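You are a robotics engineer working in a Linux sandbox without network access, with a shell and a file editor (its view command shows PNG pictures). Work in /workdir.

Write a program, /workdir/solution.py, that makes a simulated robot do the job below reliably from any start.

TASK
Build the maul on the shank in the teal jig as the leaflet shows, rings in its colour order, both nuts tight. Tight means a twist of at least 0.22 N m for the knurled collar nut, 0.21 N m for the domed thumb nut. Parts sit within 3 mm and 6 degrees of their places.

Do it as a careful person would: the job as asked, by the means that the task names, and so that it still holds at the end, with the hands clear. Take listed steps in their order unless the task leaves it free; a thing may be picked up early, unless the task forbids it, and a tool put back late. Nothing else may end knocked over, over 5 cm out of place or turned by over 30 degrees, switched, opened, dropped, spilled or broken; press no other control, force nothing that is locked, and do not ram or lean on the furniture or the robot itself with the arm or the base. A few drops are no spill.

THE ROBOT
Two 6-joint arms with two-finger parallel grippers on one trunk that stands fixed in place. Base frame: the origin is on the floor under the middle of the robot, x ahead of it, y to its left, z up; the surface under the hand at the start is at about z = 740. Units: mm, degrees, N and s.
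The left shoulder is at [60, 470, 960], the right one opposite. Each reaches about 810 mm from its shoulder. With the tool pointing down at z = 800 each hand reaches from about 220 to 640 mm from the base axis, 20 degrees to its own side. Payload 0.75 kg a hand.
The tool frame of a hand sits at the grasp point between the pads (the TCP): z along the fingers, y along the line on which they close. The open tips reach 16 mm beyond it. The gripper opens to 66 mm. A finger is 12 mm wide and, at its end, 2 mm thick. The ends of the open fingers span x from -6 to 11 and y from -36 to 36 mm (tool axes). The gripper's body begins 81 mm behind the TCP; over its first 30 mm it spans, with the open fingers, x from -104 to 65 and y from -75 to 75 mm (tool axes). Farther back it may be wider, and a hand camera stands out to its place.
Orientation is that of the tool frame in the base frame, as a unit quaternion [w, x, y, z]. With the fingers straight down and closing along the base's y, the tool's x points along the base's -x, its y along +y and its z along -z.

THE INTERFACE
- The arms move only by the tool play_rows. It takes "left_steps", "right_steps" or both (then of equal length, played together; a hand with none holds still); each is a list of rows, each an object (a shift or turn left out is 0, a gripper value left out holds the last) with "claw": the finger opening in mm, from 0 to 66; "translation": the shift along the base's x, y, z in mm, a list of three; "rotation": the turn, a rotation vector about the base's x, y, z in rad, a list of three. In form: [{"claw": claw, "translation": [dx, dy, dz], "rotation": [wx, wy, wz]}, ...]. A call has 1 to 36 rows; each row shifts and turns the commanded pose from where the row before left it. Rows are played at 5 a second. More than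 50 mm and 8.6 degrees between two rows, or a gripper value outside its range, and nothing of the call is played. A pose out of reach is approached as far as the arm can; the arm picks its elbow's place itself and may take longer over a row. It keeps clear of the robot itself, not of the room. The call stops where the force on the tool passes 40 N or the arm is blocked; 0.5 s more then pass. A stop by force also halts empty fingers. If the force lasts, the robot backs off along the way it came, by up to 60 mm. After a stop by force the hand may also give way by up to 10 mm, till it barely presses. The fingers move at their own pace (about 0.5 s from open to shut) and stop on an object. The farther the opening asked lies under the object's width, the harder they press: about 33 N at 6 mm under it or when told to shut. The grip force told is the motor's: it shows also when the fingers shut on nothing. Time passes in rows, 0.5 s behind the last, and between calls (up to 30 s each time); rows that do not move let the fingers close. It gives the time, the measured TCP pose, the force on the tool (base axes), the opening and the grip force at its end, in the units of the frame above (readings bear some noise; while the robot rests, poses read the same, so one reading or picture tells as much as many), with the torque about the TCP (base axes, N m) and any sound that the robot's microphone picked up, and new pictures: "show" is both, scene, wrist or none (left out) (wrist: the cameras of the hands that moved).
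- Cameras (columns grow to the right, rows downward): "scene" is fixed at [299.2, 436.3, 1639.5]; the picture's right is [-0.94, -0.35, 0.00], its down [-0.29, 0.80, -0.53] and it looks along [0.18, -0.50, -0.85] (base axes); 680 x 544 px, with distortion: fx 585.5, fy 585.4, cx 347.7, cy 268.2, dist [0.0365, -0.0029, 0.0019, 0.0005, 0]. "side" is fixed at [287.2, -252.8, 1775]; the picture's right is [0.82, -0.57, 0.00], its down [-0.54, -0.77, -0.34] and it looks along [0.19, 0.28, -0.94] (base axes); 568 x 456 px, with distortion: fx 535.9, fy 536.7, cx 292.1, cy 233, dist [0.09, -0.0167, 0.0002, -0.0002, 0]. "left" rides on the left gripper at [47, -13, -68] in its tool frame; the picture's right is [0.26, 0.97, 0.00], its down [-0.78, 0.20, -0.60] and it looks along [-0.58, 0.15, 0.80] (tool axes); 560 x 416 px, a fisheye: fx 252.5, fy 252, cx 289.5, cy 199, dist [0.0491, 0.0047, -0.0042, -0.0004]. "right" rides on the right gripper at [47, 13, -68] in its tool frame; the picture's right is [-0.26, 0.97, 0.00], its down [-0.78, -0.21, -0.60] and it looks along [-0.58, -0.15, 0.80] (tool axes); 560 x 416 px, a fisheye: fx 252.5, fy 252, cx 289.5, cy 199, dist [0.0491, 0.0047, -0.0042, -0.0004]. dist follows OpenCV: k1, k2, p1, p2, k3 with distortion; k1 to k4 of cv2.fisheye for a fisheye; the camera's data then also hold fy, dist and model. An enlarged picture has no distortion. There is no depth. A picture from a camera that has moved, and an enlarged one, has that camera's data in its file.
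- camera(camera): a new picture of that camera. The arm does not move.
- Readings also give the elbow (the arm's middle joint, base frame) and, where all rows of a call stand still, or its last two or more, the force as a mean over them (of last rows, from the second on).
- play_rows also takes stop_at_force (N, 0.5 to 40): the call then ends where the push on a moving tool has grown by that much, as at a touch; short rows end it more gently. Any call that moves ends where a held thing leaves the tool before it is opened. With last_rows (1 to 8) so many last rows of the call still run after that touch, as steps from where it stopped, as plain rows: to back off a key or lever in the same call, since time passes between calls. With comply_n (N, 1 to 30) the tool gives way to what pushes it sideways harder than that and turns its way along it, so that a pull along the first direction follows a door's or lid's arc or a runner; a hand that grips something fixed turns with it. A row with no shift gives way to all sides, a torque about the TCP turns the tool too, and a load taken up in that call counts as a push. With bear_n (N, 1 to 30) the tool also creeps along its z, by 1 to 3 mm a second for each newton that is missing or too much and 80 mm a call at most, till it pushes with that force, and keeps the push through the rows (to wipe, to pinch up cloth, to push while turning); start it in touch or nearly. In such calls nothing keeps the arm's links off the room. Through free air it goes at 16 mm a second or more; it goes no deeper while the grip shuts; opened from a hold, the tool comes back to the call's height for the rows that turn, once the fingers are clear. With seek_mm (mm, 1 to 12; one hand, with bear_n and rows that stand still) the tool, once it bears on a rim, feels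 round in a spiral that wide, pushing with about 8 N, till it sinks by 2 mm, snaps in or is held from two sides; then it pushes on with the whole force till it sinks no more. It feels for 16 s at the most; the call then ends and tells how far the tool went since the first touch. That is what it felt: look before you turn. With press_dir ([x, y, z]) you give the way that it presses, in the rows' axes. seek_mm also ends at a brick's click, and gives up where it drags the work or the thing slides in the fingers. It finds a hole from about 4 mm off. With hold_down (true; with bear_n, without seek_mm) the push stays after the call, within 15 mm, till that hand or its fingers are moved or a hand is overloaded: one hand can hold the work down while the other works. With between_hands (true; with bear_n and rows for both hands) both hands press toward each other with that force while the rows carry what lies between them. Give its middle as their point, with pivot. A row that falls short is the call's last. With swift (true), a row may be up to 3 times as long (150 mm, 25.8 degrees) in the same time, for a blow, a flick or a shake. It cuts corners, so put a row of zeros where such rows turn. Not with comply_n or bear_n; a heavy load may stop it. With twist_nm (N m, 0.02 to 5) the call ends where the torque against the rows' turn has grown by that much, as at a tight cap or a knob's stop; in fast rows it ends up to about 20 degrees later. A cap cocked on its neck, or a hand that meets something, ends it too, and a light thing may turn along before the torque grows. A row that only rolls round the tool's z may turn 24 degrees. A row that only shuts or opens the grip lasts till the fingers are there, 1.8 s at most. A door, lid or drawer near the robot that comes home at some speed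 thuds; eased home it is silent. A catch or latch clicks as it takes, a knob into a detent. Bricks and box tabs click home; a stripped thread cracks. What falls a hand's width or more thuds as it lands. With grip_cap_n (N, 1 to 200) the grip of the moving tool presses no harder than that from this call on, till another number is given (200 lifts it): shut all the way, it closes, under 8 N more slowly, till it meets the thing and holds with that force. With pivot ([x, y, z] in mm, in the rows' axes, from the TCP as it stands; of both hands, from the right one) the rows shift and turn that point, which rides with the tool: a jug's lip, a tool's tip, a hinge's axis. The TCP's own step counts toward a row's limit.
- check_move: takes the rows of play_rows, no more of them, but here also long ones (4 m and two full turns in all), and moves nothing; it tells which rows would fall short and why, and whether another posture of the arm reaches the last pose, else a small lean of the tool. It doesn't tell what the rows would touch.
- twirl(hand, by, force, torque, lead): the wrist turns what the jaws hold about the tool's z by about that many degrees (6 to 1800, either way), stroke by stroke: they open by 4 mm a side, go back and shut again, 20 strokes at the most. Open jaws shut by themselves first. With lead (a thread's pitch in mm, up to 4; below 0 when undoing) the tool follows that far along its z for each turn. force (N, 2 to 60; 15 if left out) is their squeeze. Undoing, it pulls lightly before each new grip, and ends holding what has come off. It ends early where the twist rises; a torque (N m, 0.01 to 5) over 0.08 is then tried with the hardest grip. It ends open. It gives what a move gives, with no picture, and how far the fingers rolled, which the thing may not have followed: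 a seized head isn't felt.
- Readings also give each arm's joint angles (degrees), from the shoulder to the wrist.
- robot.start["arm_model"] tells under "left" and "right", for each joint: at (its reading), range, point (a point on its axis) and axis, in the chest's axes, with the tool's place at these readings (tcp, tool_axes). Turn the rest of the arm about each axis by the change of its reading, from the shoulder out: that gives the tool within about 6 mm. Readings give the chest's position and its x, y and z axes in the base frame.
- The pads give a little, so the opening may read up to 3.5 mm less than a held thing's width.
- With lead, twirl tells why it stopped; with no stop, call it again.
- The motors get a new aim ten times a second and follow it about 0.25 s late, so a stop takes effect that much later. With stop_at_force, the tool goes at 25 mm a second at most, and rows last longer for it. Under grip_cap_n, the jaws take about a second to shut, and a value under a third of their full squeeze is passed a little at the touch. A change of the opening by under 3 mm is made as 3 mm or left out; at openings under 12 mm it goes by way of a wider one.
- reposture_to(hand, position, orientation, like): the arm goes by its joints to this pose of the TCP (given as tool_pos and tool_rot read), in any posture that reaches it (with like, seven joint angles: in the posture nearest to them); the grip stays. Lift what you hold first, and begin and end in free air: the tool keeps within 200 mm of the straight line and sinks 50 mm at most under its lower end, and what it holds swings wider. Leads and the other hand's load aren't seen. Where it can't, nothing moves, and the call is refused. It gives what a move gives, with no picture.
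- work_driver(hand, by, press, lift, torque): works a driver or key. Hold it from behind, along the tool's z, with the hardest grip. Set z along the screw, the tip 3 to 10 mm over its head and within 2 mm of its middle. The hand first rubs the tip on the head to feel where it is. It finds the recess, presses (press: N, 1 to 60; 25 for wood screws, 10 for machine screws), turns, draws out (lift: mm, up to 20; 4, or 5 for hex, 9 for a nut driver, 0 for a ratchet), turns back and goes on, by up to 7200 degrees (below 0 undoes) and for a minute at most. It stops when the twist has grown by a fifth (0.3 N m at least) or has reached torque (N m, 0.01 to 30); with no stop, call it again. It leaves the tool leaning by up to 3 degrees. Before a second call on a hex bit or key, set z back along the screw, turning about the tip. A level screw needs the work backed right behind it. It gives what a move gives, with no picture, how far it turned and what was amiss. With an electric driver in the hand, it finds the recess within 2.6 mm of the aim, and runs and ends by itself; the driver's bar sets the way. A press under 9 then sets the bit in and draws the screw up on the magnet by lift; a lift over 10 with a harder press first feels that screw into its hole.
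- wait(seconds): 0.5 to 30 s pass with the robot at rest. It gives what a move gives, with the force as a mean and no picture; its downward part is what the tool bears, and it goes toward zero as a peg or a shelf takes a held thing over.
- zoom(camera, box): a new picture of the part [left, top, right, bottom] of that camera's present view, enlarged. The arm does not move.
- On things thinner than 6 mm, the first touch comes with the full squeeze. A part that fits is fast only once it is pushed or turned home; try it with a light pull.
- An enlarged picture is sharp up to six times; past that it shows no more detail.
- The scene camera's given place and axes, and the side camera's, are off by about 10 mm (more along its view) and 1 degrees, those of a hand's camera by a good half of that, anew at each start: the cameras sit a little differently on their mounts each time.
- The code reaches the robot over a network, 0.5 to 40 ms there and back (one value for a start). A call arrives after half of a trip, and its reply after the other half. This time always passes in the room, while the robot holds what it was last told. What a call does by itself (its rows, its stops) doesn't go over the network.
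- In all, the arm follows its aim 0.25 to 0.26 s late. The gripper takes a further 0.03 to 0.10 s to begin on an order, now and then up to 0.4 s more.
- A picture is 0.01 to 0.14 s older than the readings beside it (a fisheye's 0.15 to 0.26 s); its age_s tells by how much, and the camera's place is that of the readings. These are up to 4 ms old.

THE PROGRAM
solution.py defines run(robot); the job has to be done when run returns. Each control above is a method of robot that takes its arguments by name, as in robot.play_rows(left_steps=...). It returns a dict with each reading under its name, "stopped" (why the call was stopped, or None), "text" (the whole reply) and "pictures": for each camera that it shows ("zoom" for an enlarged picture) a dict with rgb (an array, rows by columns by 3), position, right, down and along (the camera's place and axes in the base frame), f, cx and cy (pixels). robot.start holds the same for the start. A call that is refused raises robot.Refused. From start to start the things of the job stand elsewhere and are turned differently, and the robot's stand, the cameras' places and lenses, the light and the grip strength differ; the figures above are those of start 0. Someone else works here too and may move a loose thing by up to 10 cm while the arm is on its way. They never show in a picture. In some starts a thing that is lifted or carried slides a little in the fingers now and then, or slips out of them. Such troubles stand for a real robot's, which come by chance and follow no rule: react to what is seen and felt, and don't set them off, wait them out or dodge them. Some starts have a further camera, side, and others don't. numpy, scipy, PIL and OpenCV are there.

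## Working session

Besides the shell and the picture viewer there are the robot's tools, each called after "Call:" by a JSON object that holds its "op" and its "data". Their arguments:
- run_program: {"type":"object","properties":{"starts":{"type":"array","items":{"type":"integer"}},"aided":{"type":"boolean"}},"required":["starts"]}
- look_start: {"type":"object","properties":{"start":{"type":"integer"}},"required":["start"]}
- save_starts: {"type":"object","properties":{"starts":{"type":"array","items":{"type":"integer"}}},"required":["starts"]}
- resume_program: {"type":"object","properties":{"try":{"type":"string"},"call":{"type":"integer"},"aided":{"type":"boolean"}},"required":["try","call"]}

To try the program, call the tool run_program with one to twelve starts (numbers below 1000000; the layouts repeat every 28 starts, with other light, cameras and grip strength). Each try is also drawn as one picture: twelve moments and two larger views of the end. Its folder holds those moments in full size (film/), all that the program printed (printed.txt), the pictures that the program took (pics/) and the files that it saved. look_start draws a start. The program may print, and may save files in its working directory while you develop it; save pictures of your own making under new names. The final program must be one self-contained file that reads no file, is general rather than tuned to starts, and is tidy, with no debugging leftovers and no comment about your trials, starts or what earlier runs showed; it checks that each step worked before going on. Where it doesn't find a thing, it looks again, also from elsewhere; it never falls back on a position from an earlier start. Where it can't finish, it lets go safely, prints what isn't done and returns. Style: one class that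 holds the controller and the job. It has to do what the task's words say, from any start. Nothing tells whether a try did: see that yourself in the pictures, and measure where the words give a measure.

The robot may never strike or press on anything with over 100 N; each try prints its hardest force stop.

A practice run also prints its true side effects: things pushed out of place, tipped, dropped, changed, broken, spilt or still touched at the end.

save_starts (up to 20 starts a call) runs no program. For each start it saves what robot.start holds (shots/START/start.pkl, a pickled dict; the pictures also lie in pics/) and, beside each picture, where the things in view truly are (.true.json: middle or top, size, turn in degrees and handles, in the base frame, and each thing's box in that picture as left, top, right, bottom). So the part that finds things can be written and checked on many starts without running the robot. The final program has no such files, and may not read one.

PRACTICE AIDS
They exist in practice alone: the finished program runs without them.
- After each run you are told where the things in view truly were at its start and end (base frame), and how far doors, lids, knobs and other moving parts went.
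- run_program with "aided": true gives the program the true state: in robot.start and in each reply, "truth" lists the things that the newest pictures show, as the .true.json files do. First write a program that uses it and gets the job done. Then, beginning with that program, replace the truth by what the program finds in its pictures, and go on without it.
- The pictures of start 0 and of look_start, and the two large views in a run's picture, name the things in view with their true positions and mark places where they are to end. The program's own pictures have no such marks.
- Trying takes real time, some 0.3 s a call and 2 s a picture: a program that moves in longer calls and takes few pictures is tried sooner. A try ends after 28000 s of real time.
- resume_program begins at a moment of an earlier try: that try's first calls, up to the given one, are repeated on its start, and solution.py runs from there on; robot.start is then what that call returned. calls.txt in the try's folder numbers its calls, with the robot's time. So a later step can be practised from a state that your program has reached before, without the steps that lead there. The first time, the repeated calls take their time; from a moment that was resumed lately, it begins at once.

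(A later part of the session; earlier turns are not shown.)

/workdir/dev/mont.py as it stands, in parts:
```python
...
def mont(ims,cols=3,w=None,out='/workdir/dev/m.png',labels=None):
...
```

```bash
cd /workdir && cat src/c_vis.py src/e_ctl.py dev/wrap.py dev/e4.py dev/mont.py
```

```text
# ---------------------------------------------------------------- cameras

def camera_axes(picture):
    return Rotation.from_matrix(np.column_stack([picture["right"], picture["down"], picture["along"]])).as_matrix()


def make_view(picture):
    lab = cv2.cvtColor(cv2.GaussianBlur(picture["rgb"].astype(np.float32) / 255, (0, 0), 0.8), cv2.COLOR_RGB2Lab)
    return Record(rgb=picture["rgb"], lab=lab, eye=np.array(picture["position"], float), axes=camera_axes(picture),
                  focal=np.array([picture["f"], picture.get("fy", picture["f"])]),
                  centre=np.array([picture["cx"], picture["cy"]]), model=picture.get("model"),
                  dist=picture.get("dist"), hands=[], fields={}, arm=None, q=None)


def lens(view, local):
    """Pixels of points in the camera's own axes."""
    k = view.dist
    if view.model == "fisheye":
        radius = np.hypot(local[..., 0], local[..., 1]) + 1e-9
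        angle = np.arctan2(radius, local[..., 2])
        a2 = np.minimum(angle ** 2, 2.2)
        flat = local[..., :2] * (angle * (1 + a2 * (k[0] + a2 * (k[1] + a2 * (k[2] + a2 * k[3])))) / radius)[..., None]
    else:
        flat = local[..., :2] / np.maximum(local[..., 2:], 1e-3)
        if view.model:
            r2 = np.minimum((flat ** 2).sum(-1, keepdims=True), 1.5)
            flat = flat * (1 + r2 * (k[0] + r2 * k[1]))
    return flat * view.focal + view.centre


def project(view, points):
    return lens(view, (points - view.eye) @ view.axes)


def scale_at(view, point):
    """Pixels per mm at a point."""
    return view.focal[0] / np.linalg.norm(point - view.eye)


def sample(image, pixels):
    """Interpolated values of an image at an array of pixels."""
    if not pixels.size:
        return np.zeros(pixels.shape[:-1] + image.shape[2:])
    grid = np.clip(pixels, -9, 9999).astype(np.float32).reshape(len(pixels), -1, 2)
    values = [cv2.remap(image, grid[i:i + 30000], None, cv2.INTER_LINEAR, borderMode=cv2.BORDER_REPLICATE)
              for i in range(0, len(grid), 30000)]
    return np.concatenate(values).reshape(pixels.shape[:-1] + image.shape[2:])


def in_sight(view, points):
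    """Which points are inside the picture and not behind a finger."""
    pixels = project(view, points)
    seen = np.all((pixels > 4) & (pixels < np.array(view.rgb.shape[1::-1]) - 5), axis=-1)
    seen &= unit(points - view.eye) @ view.axes[:, 2] > np.cos(np.radians(58))
    for tcp, tool, opening in view.hands:
        for side in (-1, 1):
            eye, ends = [(p - tcp) @ tool * [1, side, 1] - [0, opening / 2, 0] for p in (view.eye, points)]
            outside = FINGER_FACES[:, :3] @ eye + FINGER_FACES[:, 3] - 0.7
            rate = (ends - eye) @ FINGER_FACES[:, :3].T + 1e-12
            enter = np.where(rate < 0, -outside / rate, 0).max(-1)
            leave = np.where(rate > 0, -outside / rate, 1).min(-1)
            seen &= enter >= leave
    return seen


def edge_field(view, blur):
    """The doubled direction of the picture's edges, near 1 long on clear edges and 0 elsewhere."""
    blur = max(1.0, round(2 * blur) / 2)
    if blur not in view.fields:
        dx, dy = [cv2.Sobel(view.lab, cv2.CV_32F, *order, scale=1 / 8) for order in ((1, 0), (0, 1))]
        xx, xy, yy = (dx * dx).sum(2), (dx * dy).sum(2), (dy * dy).sum(2)
        tensor = np.dstack([xx - yy, 2 * xy, xx + yy]) / np.sqrt(xx + yy + 0.3)[..., None]
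        tensor = cv2.GaussianBlur(tensor, (0, 0), 0.7 * blur)
        view.fields[blur] = tensor[..., :2] / (tensor[..., 2:] + 1.5 / np.sqrt(blur))
    return view.fields[blur]


def across(view, points, tangents):
    """Pixels of points on an outline, and the outline's normals in the picture."""
    pixels = project(view, points)
    along = unit(project(view, points + 0.1 * tangents) - pixels)
    return pixels, along[..., ::-1] * [1, -1]


def edge_scores(view, points, tangents, shifts, blur):
    """How well each point of an outline lies along an edge, for each of its shifts."""
    normals = across(view, points, tangents)[1]
    doubled = np.c_[normals[:, 0] ** 2 - normals[:, 1] ** 2, 2 * normals[:, 0] * normals[:, 1]]
    return (sample(edge_field(view, blur), project(view, points + shifts[:, None])) * doubled).sum(2)


def nearest_edges(view, points, tangents, reach):
    """The edge pixels within reach across an outline, the outline's normals, and a weight for each."""
    pixels, normals = across(view, points, tangents)
    steps = np.arange(-np.ceil(reach) - 1.5, np.ceil(reach) + 1.6, 0.5)
    strips = sample(view.lab, pixels[:, None] + steps[:, None] * normals[:, None])
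    slopes, steps = np.linalg.norm(strips[:, 2:] - strips[:, :-2], axis=2), steps[2:-2]
    before, here, after = slopes[:, :-2], slopes[:, 1:-1], slopes[:, 2:]
    peaks = here * ((here >= before) & (here >= after))
    best = np.arange(len(pixels)), np.argmax(np.sqrt(peaks) * np.exp(-0.5 * (steps / reach) ** 2), axis=1)
    bend = np.minimum(before[best] - 2 * here[best] + after[best], -1e-6)
    found = steps[best[1]] + np.clip(0.25 * (before[best] - after[best]) / bend, -0.5, 0.5)
    return pixels + normals * found[:, None], normals, peaks[best] ** 2 / (peaks[best] ** 2 + 4)


def grid(reaches, step):
    """Shifts that fill a box with these half sizes."""
    axes = [np.arange(-np.floor(reach / step), np.floor(reach / step) + 1) * step for reach in reaches]
    return np.stack(np.meshgrid(*axes, indexing="ij"), -1).reshape(-1, 3)


def finger_outline(opening):
    """Points and tangents along the edges of both fingers, and a point inside the finger for each."""
    points, tangents, insides = [], [], []
    for side in (-1, 1):
        for first, last, count in FINGER_EDGES:
            first, last, inside = (np.array([first, last, (4, 0, 4)]) + [0, opening / 2, 0]) * [1, side, 1]
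            points.append(first + (last - first) * np.linspace(0.12, 0.88, count)[:, None])
            tangents.append(np.tile(unit(last - first), (count, 1)))
            insides.append(np.tile(inside, (count, 1)))
    return np.vstack(points), np.vstack(tangents), np.vstack(insides)


def fit_mount(view, opening):
    """Moves a hand camera's view, given in the tool frame, to where the open fingers show it to be."""
    points, tangents, insides = finger_outline(opening)
    pixels, normals = across(view, points, tangents)
    normals *= np.sign(((pixels - project(view, insides)) * normals).sum(1, keepdims=True))
    shifts = grid((18, 18, 18), 1.2)
    pixels, light = project(view, points - shifts[:, None]), np.minimum(view.lab[..., 0], 40)
    contrast = (sample(light, pixels + 3 * normals) - sample(light, pixels - 3 * normals)).sum(1)
    eye, axes, change = view.eye, view.axes, np.r_[shifts[contrast.argmax()], 0, 0, 0]

    def misses(change, edges, normals, weights):
        view.eye, view.axes = eye + change[:3], turn(np.radians(change[3:])) @ axes
        gaps = ((project(view, points) - edges) * normals).sum(1) * weights
        return np.r_[gaps / 0.3, change[:3] / 8, change[3:] / 0.4]

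    view.eye = eye + change[:3]
    for reach in (6, 3, 2):
        found = nearest_edges(view, points, tangents, reach)
        change = least_squares(misses, change, args=found, loss="cauchy", f_scale=reach).x
        left = misses(change, *found)
    return np.median(np.abs(left)) * 0.3


# ---------------------------------------------------------------- the controller and the job

class MaulBuilder:
    def __init__(self, robot):
        self.robot = robot
        self.arms = {side: make_arm(robot.start, side) for side in ("left", "right")}
        self.note(robot.start)

    # ------------------------------------------------------------ moving

    def note(self, reply):
        self.reply = reply
        for arm in self.arms.values():
            arm.q = read_joints(arm, reply)
            arm.opening = reply[arm.side + "_grip_width"]

    @staticmethod
    def lag(arm, q):
        """By how much the joints rest off their command, given the way that each last moved."""
        loads = joint_loads(arm, q)
        trim = arm.trim[0] * (1 - arm.trend) / 2 + arm.trim[1] * (1 + arm.trend) / 2
        return SAG_PER_LOAD * loads - arm.trend * (DRAG + DRAG_PER_LOAD * np.abs(loads)) + trim

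    def reposture(self, arm, q):
        """Goes to q through free air, which also makes the arm's command exactly known."""
        arm.trend = np.clip((q - arm.q) / np.radians(0.5), -1, 1)
        arm.trim[:] = 0
        aim = q - self.lag(arm, q)
        tcp, tool = chain(arm, aim)[:2]
        self.note(self.robot.reposture_to(hand=arm.side, position=tcp.tolist(),
                                          orientation=np.roll(Rotation.from_matrix(tool).as_quat(), 1).tolist(),
                                          like=np.insert(np.degrees(aim), 2, 0).tolist()))
        arm.aim, arm.in_step = aim, True

    def play(self, arm, aims, claw=None, **options):
        """Commands these joint angles, row by row. Tells whether all rows were played."""
        for first in range(0, len(aims), 36):
            chunk, rows = aims[first:first + 36], []
            tcp, tool = chain(arm, arm.aim)[:2]
            for aim in chunk:
                next_tcp, next_tool = chain(arm, aim)[:2]
                rows.append({"translation": (next_tcp - tcp).tolist(),
                             "rotation": Rotation.from_matrix(next_tool @ tool.T).as_rotvec().tolist()})
                tcp, tool = next_tcp, next_tool
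            if claw is not None and not first:
                rows[0]["claw"] = float(claw)
            self.note(self.robot.play_rows(**{arm.side + "_steps": rows}, **options))
            arm.aim = chunk[-1]
            if self.reply["stopped"] or "out of reach" in self.reply["text"]:
                arm.trend, arm.in_step = np.zeros(6), False
                arm.aim = arm.q - self.lag(arm, arm.q)
                return False
        return True

    def follow(self, arm, path, learn=True, rest=0, **options):
        """Moves along joint angles, commanding ahead of the joints' sag and friction."""
        aims, last = [], arm.q
        for q in path:
            arm.trend = np.clip(arm.trend + np.clip((q - last) / np.radians(0.08), -1.2, 1.2), -1, 1)
            aims.append(q - self.lag(arm, q))
            last = q
        played = self.play(arm, aims + aims[-1:] * rest, **options)
        if played and learn:
            miss = np.clip(arm.q - last, -0.015, 0.015) * [1, 1, 1, 0, 1, 0]
            arm.trim = 0.9 * arm.trim + 0.5 * miss * np.array([1 - arm.trend, 1 + arm.trend]) / 2
        return played

    def move(self, arm, q, point=np.zeros(3), speed=140, **options):
        return self.follow(arm, straight_path(arm, arm.q, q, point, speed), **options)

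    def grip(self, arm, opening, **options):
        self.play(arm, [arm.aim] * 2, claw=opening, **options)

    # ------------------------------------------------------------ looking

    def place_view(self, view):
        """Sets a hand camera's view to where the calibrated arm had that camera."""
        tcp, tool = true_chain(view.arm, view.q)[:2]
        view.eye, view.axes = tcp + tool @ view.arm.eye, tool @ view.arm.eye_axes
        view.hands[0] = (tcp, tool, view.hands[0][2])

    def hand_view(self, arm, picture):
        view = make_view(picture)
        view.arm, view.q = arm, arm.q
        view.hands = [true_chain(a, a.q)[:2] + (a.opening,) for a in sorted(self.arms.values(), key=lambda a: a is not arm)]
        self.place_view(view)
        return view

    def look(self, arm):
        return self.hand_view(arm, self.robot.camera(camera=arm.side)["pictures"][arm.side])

    def look_closely(self, arm, point, radius):
        """An enlarged view of a hand's camera on a ball round a point."""
        wide = self.hand_view(arm, self.robot.start["pictures"][arm.side])
        half = np.clip(radius * scale_at(wide, point), 45, 200)
        centre = np.clip(project(wide, point), half, np.array(wide.rgb.shape[1::-1]) - half)
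        box = [int(v) for v in np.r_[centre - half, centre + half]]
        return self.hand_view(arm, self.robot.zoom(camera=arm.side, box=box)["pictures"]["zoom"])


# ================= development harness =================
import pickle, time, copy, traceback, os
np.set_printoptions(precision=2, suppress=True, linewidth=200)
class Tap:
    def __init__(s, robot):
        s._r = robot; s.start = robot.start; s.Refused = robot.Refused; s.log = []; s.n = 0
    def __getattr__(s, name):
        f = getattr(s._r, name)
        def call(**kw):
            r = f(**kw); s.n += 1
            s.log.append((name, kw, r))
            return r
        return call
class Dev(MaulBuilder):
    moves=[]; shots=[]
    def follow(self, arm, path, **kw):
        r=MaulBuilder.follow(self, arm, path, **kw)
        self.moves.append(dict(side=arm.side,q=arm.q,aim=arm.aim,goal=path[-1],trend=arm.trend.copy(),loads=joint_loads(arm,arm.q),n=len(path),ok=r,tag=self.tag,err=chain(arm,arm.q)[0]-chain(arm,path[-1])[0]))
        if not r: print('NOT PLAYED',self.reply['stopped'],np.degrees(arm.q))
        return r
    def hand_view(self,arm,picture):
        v=MaulBuilder.hand_view(self,arm,picture)
        if picture is not self.robot.start['pictures'][arm.side]: self.shots.append(dict(side=arm.side,picture=picture,reply={k:x for k,x in self.reply.items() if k!='pictures'},tag=self.tag))
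        return v
def run(robot):
    b=Dev(robot); b.tag='survey'
    try:
        S=np.array([515,-80,958.])
        for a,c in((b.arms['left'],[530,165,750]),(b.arms['right'],[540,-330,750])):
            c=np.array(c,float); o=heading_of(c-a.shoulder)
            a.home=posture(a,leaning(10),at_height(a.shoulder+340*level(np.radians(25)*a.axes[0,2]),1030))
            b.reposture(a,a.home)
        for a,c in((b.arms['left'],[530,165,750]),(b.arms['right'],[540,-330,750])):
            b.tag='home'; b.look(a); b.tag='survey'
            c=np.array(c,float); o=heading_of(c-a.shoulder); sg=a.axes[0,2]
            for back,side,z,th,dh in((130,0,930,5,None),(60,-50,870,20,None),(100,50,860,40,None),(60,0,870,25,35),(60,0,870,25,-35)):
                hd=None if dh is None else o+np.radians(dh)
                T=at_height(c-back*level(o if hd is None else hd)+sg*side*level(o+np.pi/2),z)
                b.move(a,posture(a,leaning(th),T,hd),rest=1); b.look(a)
            o=heading_of(S-a.shoulder); b.tag='shank'
            for back,z,th,dh in((220,960,5,None),(130,900,25,None),(90,1000,30,None),(0,1000,47,None))+(((30,1000,30,45),(30,1000,30,-45)) if sg>0 else ()):
                hd=None if dh is None else o+np.radians(dh)
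                b.move(a,posture(a,leaning(th,FINGER_CORNER),at_height(S-back*level(o if hd is None else hd),z),hd),rest=1); b.look(a)
                if back==130: b.look_closely(a,at_height(S,840),40)
                if back==0: b.look_closely(a,at_height(S,945),30)
            b.tag='fine'; rg=np.random.default_rng(0); h=leaning(47 if sg<0 else 35,FINGER_CORNER)
            for i in range(4):
                b.tag='up'; b.move(a,posture(a,h,at_height(S,1010)),h.point)
                T=S+rg.normal(size=3)*1.5; b.tag='fine'
                for z in(1000,995,991,987): b.move(a,posture(a,h,at_height(T,z)),h.point,speed=20)
            b.tag='up'; b.move(a,a.home)
        L,R=b.arms['left'],b.arms['right']; b.tag='gripper'
        b.move(L,posture(L,leaning(47),np.array([430,20,950.]))); b.move(R,posture(R,leaning(50),np.array([330,-130,980.]),np.radians(75)),rest=1)
        b.look(R); b.look_closely(R,np.array([400,60,1000.]),110)
    finally:
        pickle.dump(dict(start=robot.start,moves=b.moves,shots=b.shots),open('log.pkl','wb'))
import cv2,numpy as np,sys,glob
def mont(ims,cols=3,w=None,out='/workdir/dev/m.png',labels=None):
    H=max(i.shape[0] for i in ims); W=max(i.shape[1] for i in ims)
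    t=[]
    for k,i in enumerate(ims):
        c=np.zeros((H,W,3),np.uint8); c[:i.shape[0],:i.shape[1]]=i
        if w: c=cv2.resize(c,(w,int(H*w/W)),interpolation=cv2.INTER_AREA)
        if labels: cv2.putText(c,str(labels[k]),(3,14),0,0.5,(0,255,255),1)
        t.append(c)
    while len(t)%cols: t.append(t[0]*0)
    cv2.imwrite(out,np.vstack([np.hstack(t[i:i+cols]) for i in range(0,len(t),cols)]))
if __name__=='__main__':
    fs=sys.argv[3:]
    mont([cv2.imread(f) for f in fs],int(sys.argv[1]),int(sys.argv[2]) or None,labels=[f.split('/')[-1][:-4] for f in fs])
```

View /workdir/start0/pics/000_scene.png

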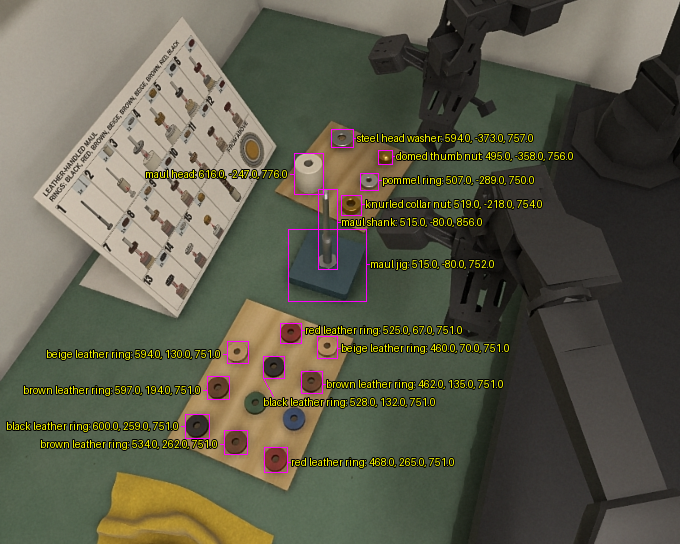

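```bash
cd /workdir && cat > dev/a9.py <<'E'
import pickle,sys,numpy as np,cv2
sys.path.insert(0,'dev')
from mont import mont
np.set_printoptions(precision=2, suppress=True, linewidth=200)
for s in (3,4):
    L=pickle.load(open(f'runs/010_start{s}/log.pkl','rb'))
    for side in('left','right'):
        for tag in('survey','shank','up','fine'):
            e=np.array([m['err'] for m in L['moves'] if m['side']==side and m['tag']==tag])
            print(s,side,tag,len(e),e.mean(0),e.std(0))
        print(np.array([m['err'] for m in L['moves'] if m['side']==side and m['tag']=='fine']).T)
L=pickle.load(open(f'runs/010_start3/log.pkl','rb'))
mont([s['picture']['rgb'][...,::-1] for s in L['shots']],6,320,labels=[f"{i}{s['side'][0]}{s['tag']}" for i,s in enumerate(L['shots'])])
E
python3 dev/a9.py
```

```text
3 left survey 5 [0.42 0.02 0.15] [0.91 1.03 0.74]
3 left shank 4 [-0.31 -0.24  0.18] [1.15 1.15 1.06]
3 left up 5 [ 0.21 -0.35  1.61] [0.58 1.06 0.84]
3 left fine 16 [-0.25 -0.14 -0.33] [0.46 0.41 2.01]
[[ 0.24 -0.94 -0.06 -0.4   0.13  0.14 -1.05 -0.87 -0.32  0.13  0.31  0.01  0.39 -0.25 -0.73 -0.67]
 [ 0.26  0.31 -1.13 -0.37 -0.62 -0.43  0.26  0.09 -0.49 -0.26  0.03  0.29  0.43 -0.29 -0.27 -0.06]
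 [ 0.15  3.34  4.3  -1.51 -0.05 -3.63 -3.05  1.02  0.08  0.94 -2.18 -1.21 -1.38 -1.07 -0.44 -0.5 ]]
3 right survey 5 [-0.22  0.02 -0.06] [0.81 0.67 1.67]
3 right shank 6 [-0.01 -0.01  0.25] [0.39 0.55 0.86]
3 right up 5 [ 0.25  0.37 -0.27] [1.56 0.57 1.37]
3 right fine 16 [-0.29  0.37  0.02] [0.55 0.63 1.59]
[[ 0.11 -0.09  0.38  1.01 -0.01 -0.5  -1.25 -1.05 -0.96 -0.57 -0.67 -0.56 -0.01  0.06 -0.28 -0.29]
 [ 0.26 -0.92 -0.78 -0.23  1.33  1.28  0.53  1.03  0.88  0.71  0.52  0.64  0.1   0.44  0.24 -0.1 ]
 [ 2.9  -1.25 -0.96  0.37  4.74 -1.14 -0.68 -0.46 -1.38 -0.12 -0.2   0.21  0.46 -0.06 -1.57 -0.58]]
4 left survey 5 [0.36 0.1  0.2 ] [0.45 0.84 1.22]
4 left shank 4 [-0.29  0.04 -0.31] [0.64 0.47 1.08]
4 left up 5 [-0.03 -0.11  0.64] [0.76 0.36 1.42]
4 left fine 16 [-0.17  0.04 -0.58] [0.48 0.52 1.8 ]
[[ 0.15  0.27  0.06 -0.41 -0.62  0.01  0.38 -0.19 -0.72 -0.36 -0.12 -0.    0.74 -1.26 -0.68  0.09]
 [ 1.18  0.99  0.   -0.11  0.5  -0.37 -0.69  0.21 -0.36 -0.22  0.28  0.41  0.1  -0.3  -0.64 -0.41]
 [-2.84 -0.34 -1.54  0.96  0.27  1.84  0.42 -3.65 -1.43 -1.79 -3.14 -2.08 -0.61  0.73  2.47  1.53]]
4 right survey 5 [-0.08  0.33  0.47] [0.73 0.59 0.65]
4 right shank 6 [ 0.32 -0.14 -0.46] [0.88 1.12 1.15]
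4 right up 5 [ 0.76  0.34 -0.45] [0.37 0.83 1.18]
4 right fine 16 [ 0.09 -0.24 -0.42] [0.37 0.4  0.86]
[[ 0.02 -0.18  0.16 -0.29 -0.18 -0.04 -0.45 -0.52  0.5   0.37  0.71  0.24  0.63  0.49  0.16 -0.11]
 [ 0.25 -0.15 -0.24 -0.7   0.58  0.04  0.43 -0.14 -0.69 -0.53 -0.48 -0.69 -0.15 -0.27 -0.26 -0.86]
 [-0.31 -0.02  0.28 -2.3  -0.06  0.73 -0.89 -0.22 -0.26 -0.35  0.83  0.05 -2.15  0.08 -0.96 -1.17]]
```

View /workdir/dev/m.png

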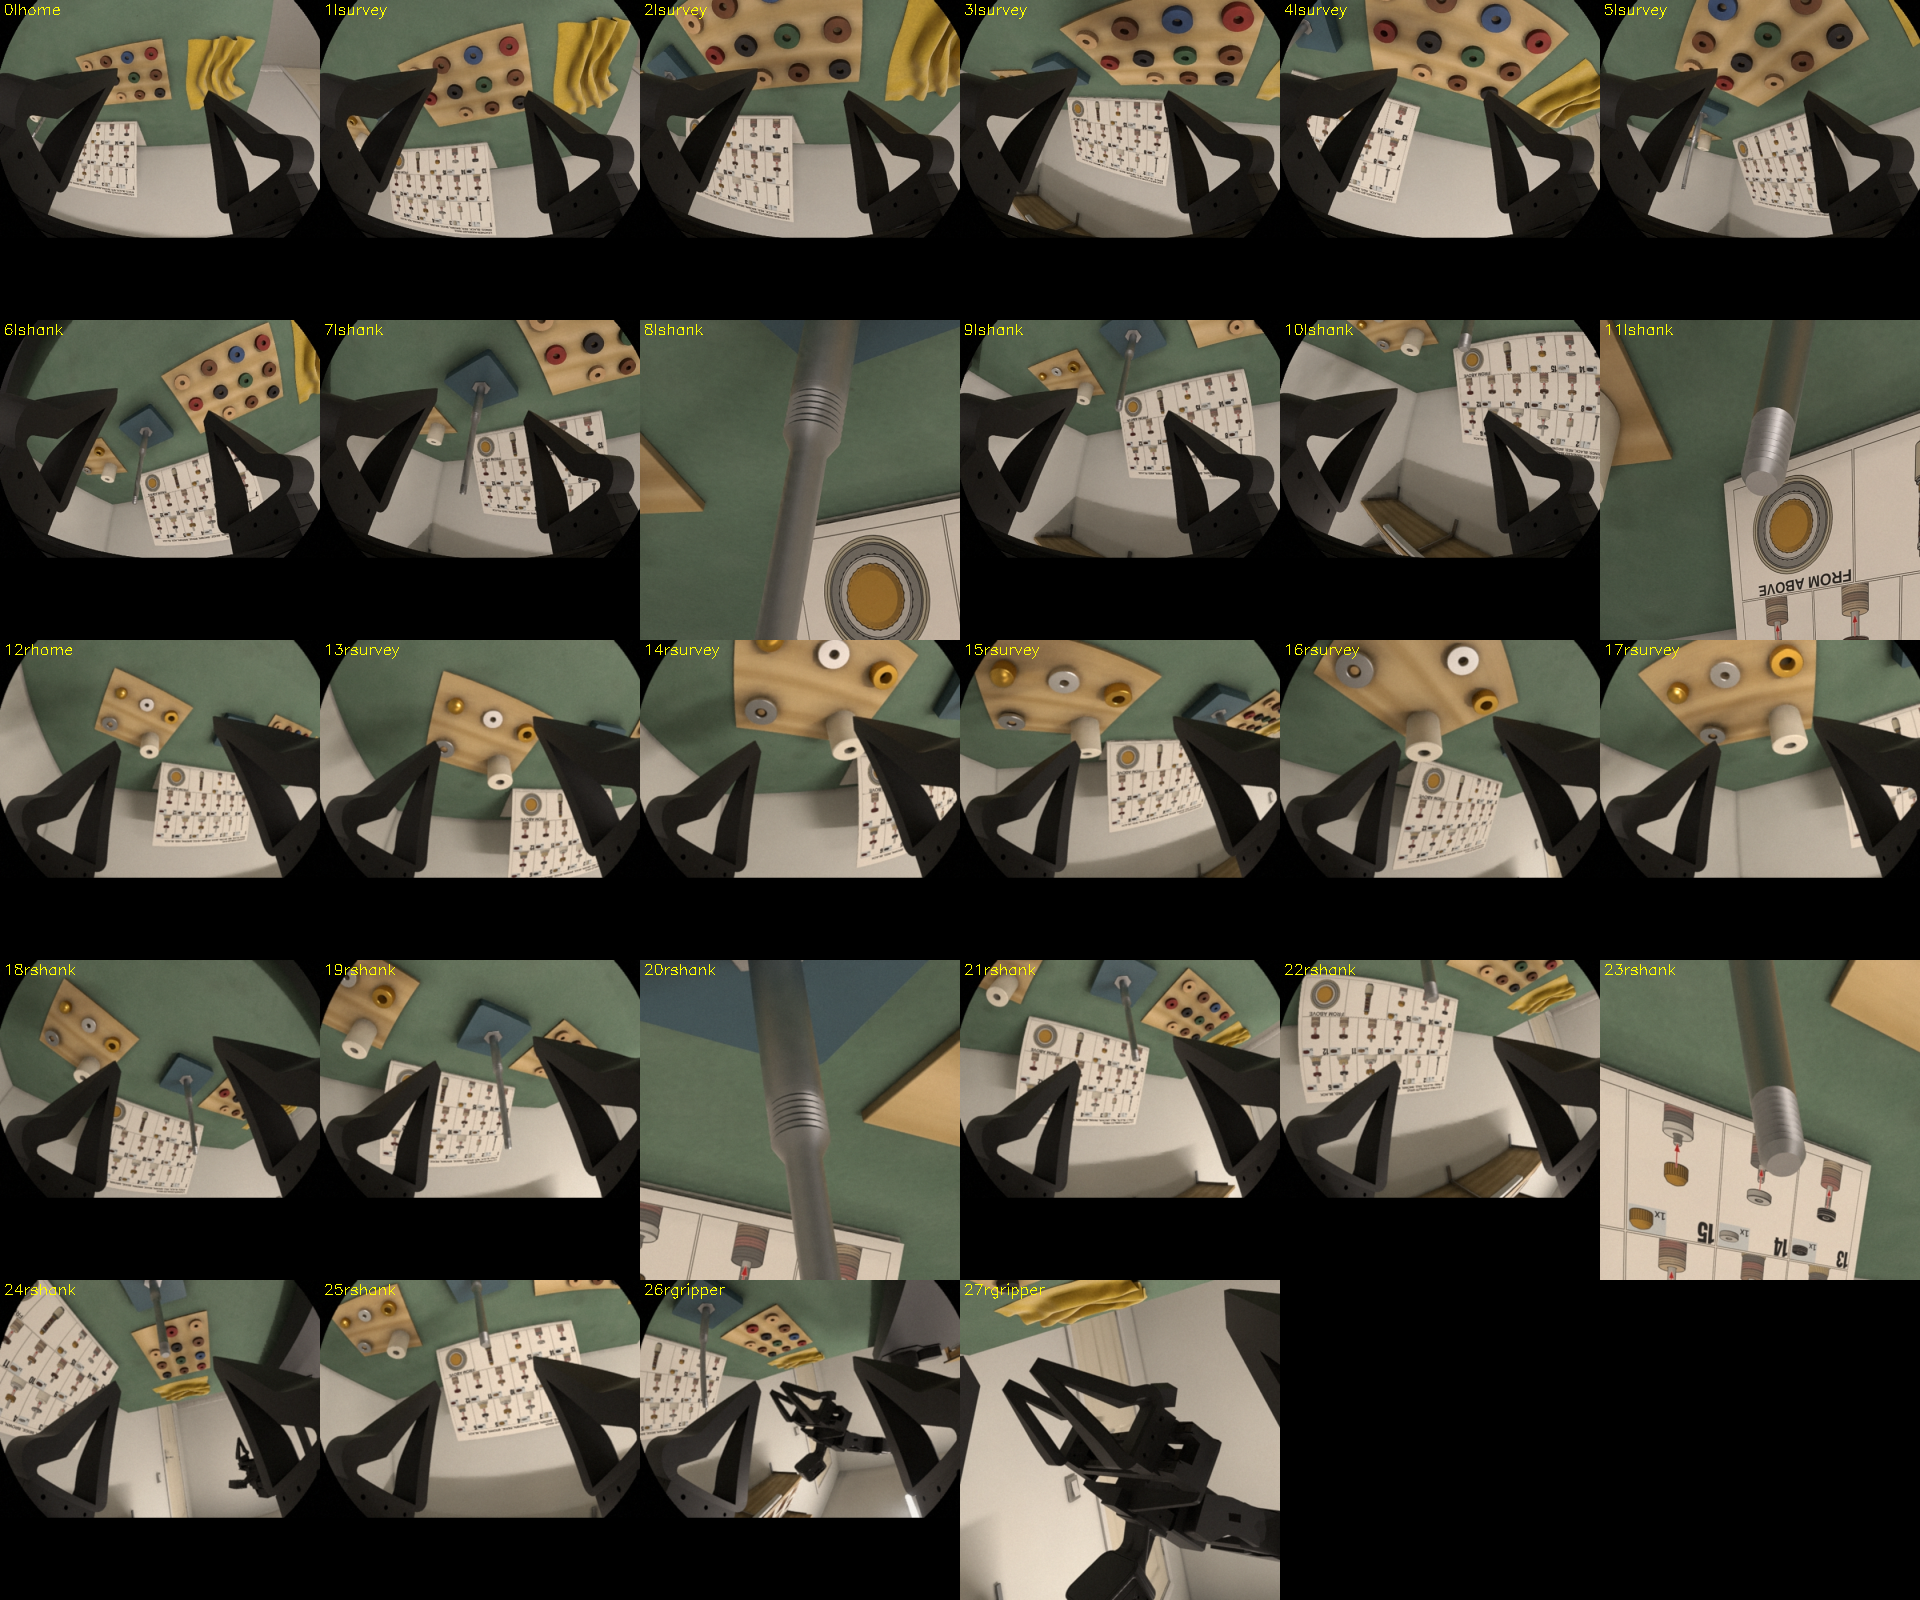

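```bash
cd /workdir && cat > dev/a10.py <<'E'
import pickle,sys,numpy as np,cv2
sys.path.insert(0,'dev')
from mont import mont
L=pickle.load(open(f'runs/010_start3/log.pkl','rb'))
S=L['shots']
mont([S[i]['picture']['rgb'][::-1,::-1,::-1] for i in (27,14,20,23)],2,640)
print([S[i]['picture']['rgb'].shape for i in (27,14,20,23)])
for t in L['start']['truth']: print(t)
E
python3 dev/a10.py
```

```text
[(560, 560, 3), (416, 560, 3), (560, 560, 3), (560, 560, 3)]
{'name': 'maul head', 'centre': [594.0, -329.0, 776.0], 'size': [52.0, 52.0, 60.0], 'yaw': 70.0, 'tilt': 0, 'foot_top_z': [746.0, 806.0]}
{'name': 'steel head washer', 'centre': [551.0, -449.0, 757.0], 'size': [46.0, 46.0, 6.0], 'yaw': 70.0, 'tilt': 0, 'foot_top_z': [754.0, 760.0]}
{'name': 'black leather ring', 'centre': [517.0, 133.0, 751.0], 'size': [34.0, 34.0, 10.0], 'yaw': 90.0, 'tilt': 0, 'foot_top_z': [746.0, 756.0]}
{'name': 'red leather ring', 'centre': [452.0, 263.0, 751.0], 'size': [34.0, 34.0, 10.0], 'yaw': 90.0, 'tilt': 0, 'foot_top_z': [746.0, 756.0]}
{'name': 'brown leather ring', 'centre': [584.0, 197.0, 751.0], 'size': [34.0, 34.0, 10.0], 'yaw': 90.0, 'tilt': 0, 'foot_top_z': [746.0, 756.0]}
{'name': 'beige leather ring', 'centre': [451.0, 68.0, 751.0], 'size': [34.0, 34.0, 10.0], 'yaw': 90.0, 'tilt': 0, 'foot_top_z': [746.0, 756.0]}
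{'name': 'brown leather ring', 'centre': [518.0, 263.0, 751.0], 'size': [34.0, 34.0, 10.0], 'yaw': 90.0, 'tilt': 0, 'foot_top_z': [746.0, 756.0]}
{'name': 'beige leather ring', 'centre': [583.0, 132.0, 751.0], 'size': [34.0, 34.0, 10.0], 'yaw': 90.0, 'tilt': 0, 'foot_top_z': [746.0, 756.0]}
{'name': 'brown leather ring', 'centre': [451.0, 133.0, 751.0], 'size': [34.0, 34.0, 10.0], 'yaw': 90.0, 'tilt': 0, 'foot_top_z': [746.0, 756.0]}
{'name': 'red leather ring', 'centre': [517.0, 68.0, 751.0], 'size': [34.0, 34.0, 10.0], 'yaw': 90.0, 'tilt': 0, 'foot_top_z': [746.0, 756.0]}
{'name': 'black leather ring', 'centre': [584.0, 262.0, 751.0], 'size': [34.0, 34.0, 10.0], 'yaw': 90.0, 'tilt': 0, 'foot_top_z': [746.0, 756.0]}
{'name': 'pommel ring', 'centre': [479.0, -352.0, 750.0], 'size': [36.0, 36.0, 9.0], 'yaw': 70.0, 'tilt': 0, 'foot_top_z': [746.0, 755.0]}
{'name': 'knurled collar nut', 'centre': [503.0, -284.0, 754.0], 'size': [36.0, 36.0, 16.0], 'yaw': 70.0, 'tilt': 0, 'foot_top_z': [746.0, 762.0]}
{'name': 'domed thumb nut', 'centre': [456.0, -418.0, 756.0], 'size': [28.0, 28.0, 20.0], 'yaw': 70.0, 'tilt': 0, 'foot_top_z': [746.0, 766.0]}
{'name': 'maul shank', 'centre': [515.0, -80.0, 856.0], 'size': [32.0, 37.0, 205.0], 'yaw': -90.0, 'tilt': 0, 'foot_top_z': [753.0, 958.0]}
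{'name': 'blue leather ring', 'centre': [452.0, 198.0, 751.0], 'size': [34.0, 34.0, 10.0], 'yaw': 90.0, 'tilt': 0, 'foot_top_z': [746.0, 756.0]}
```

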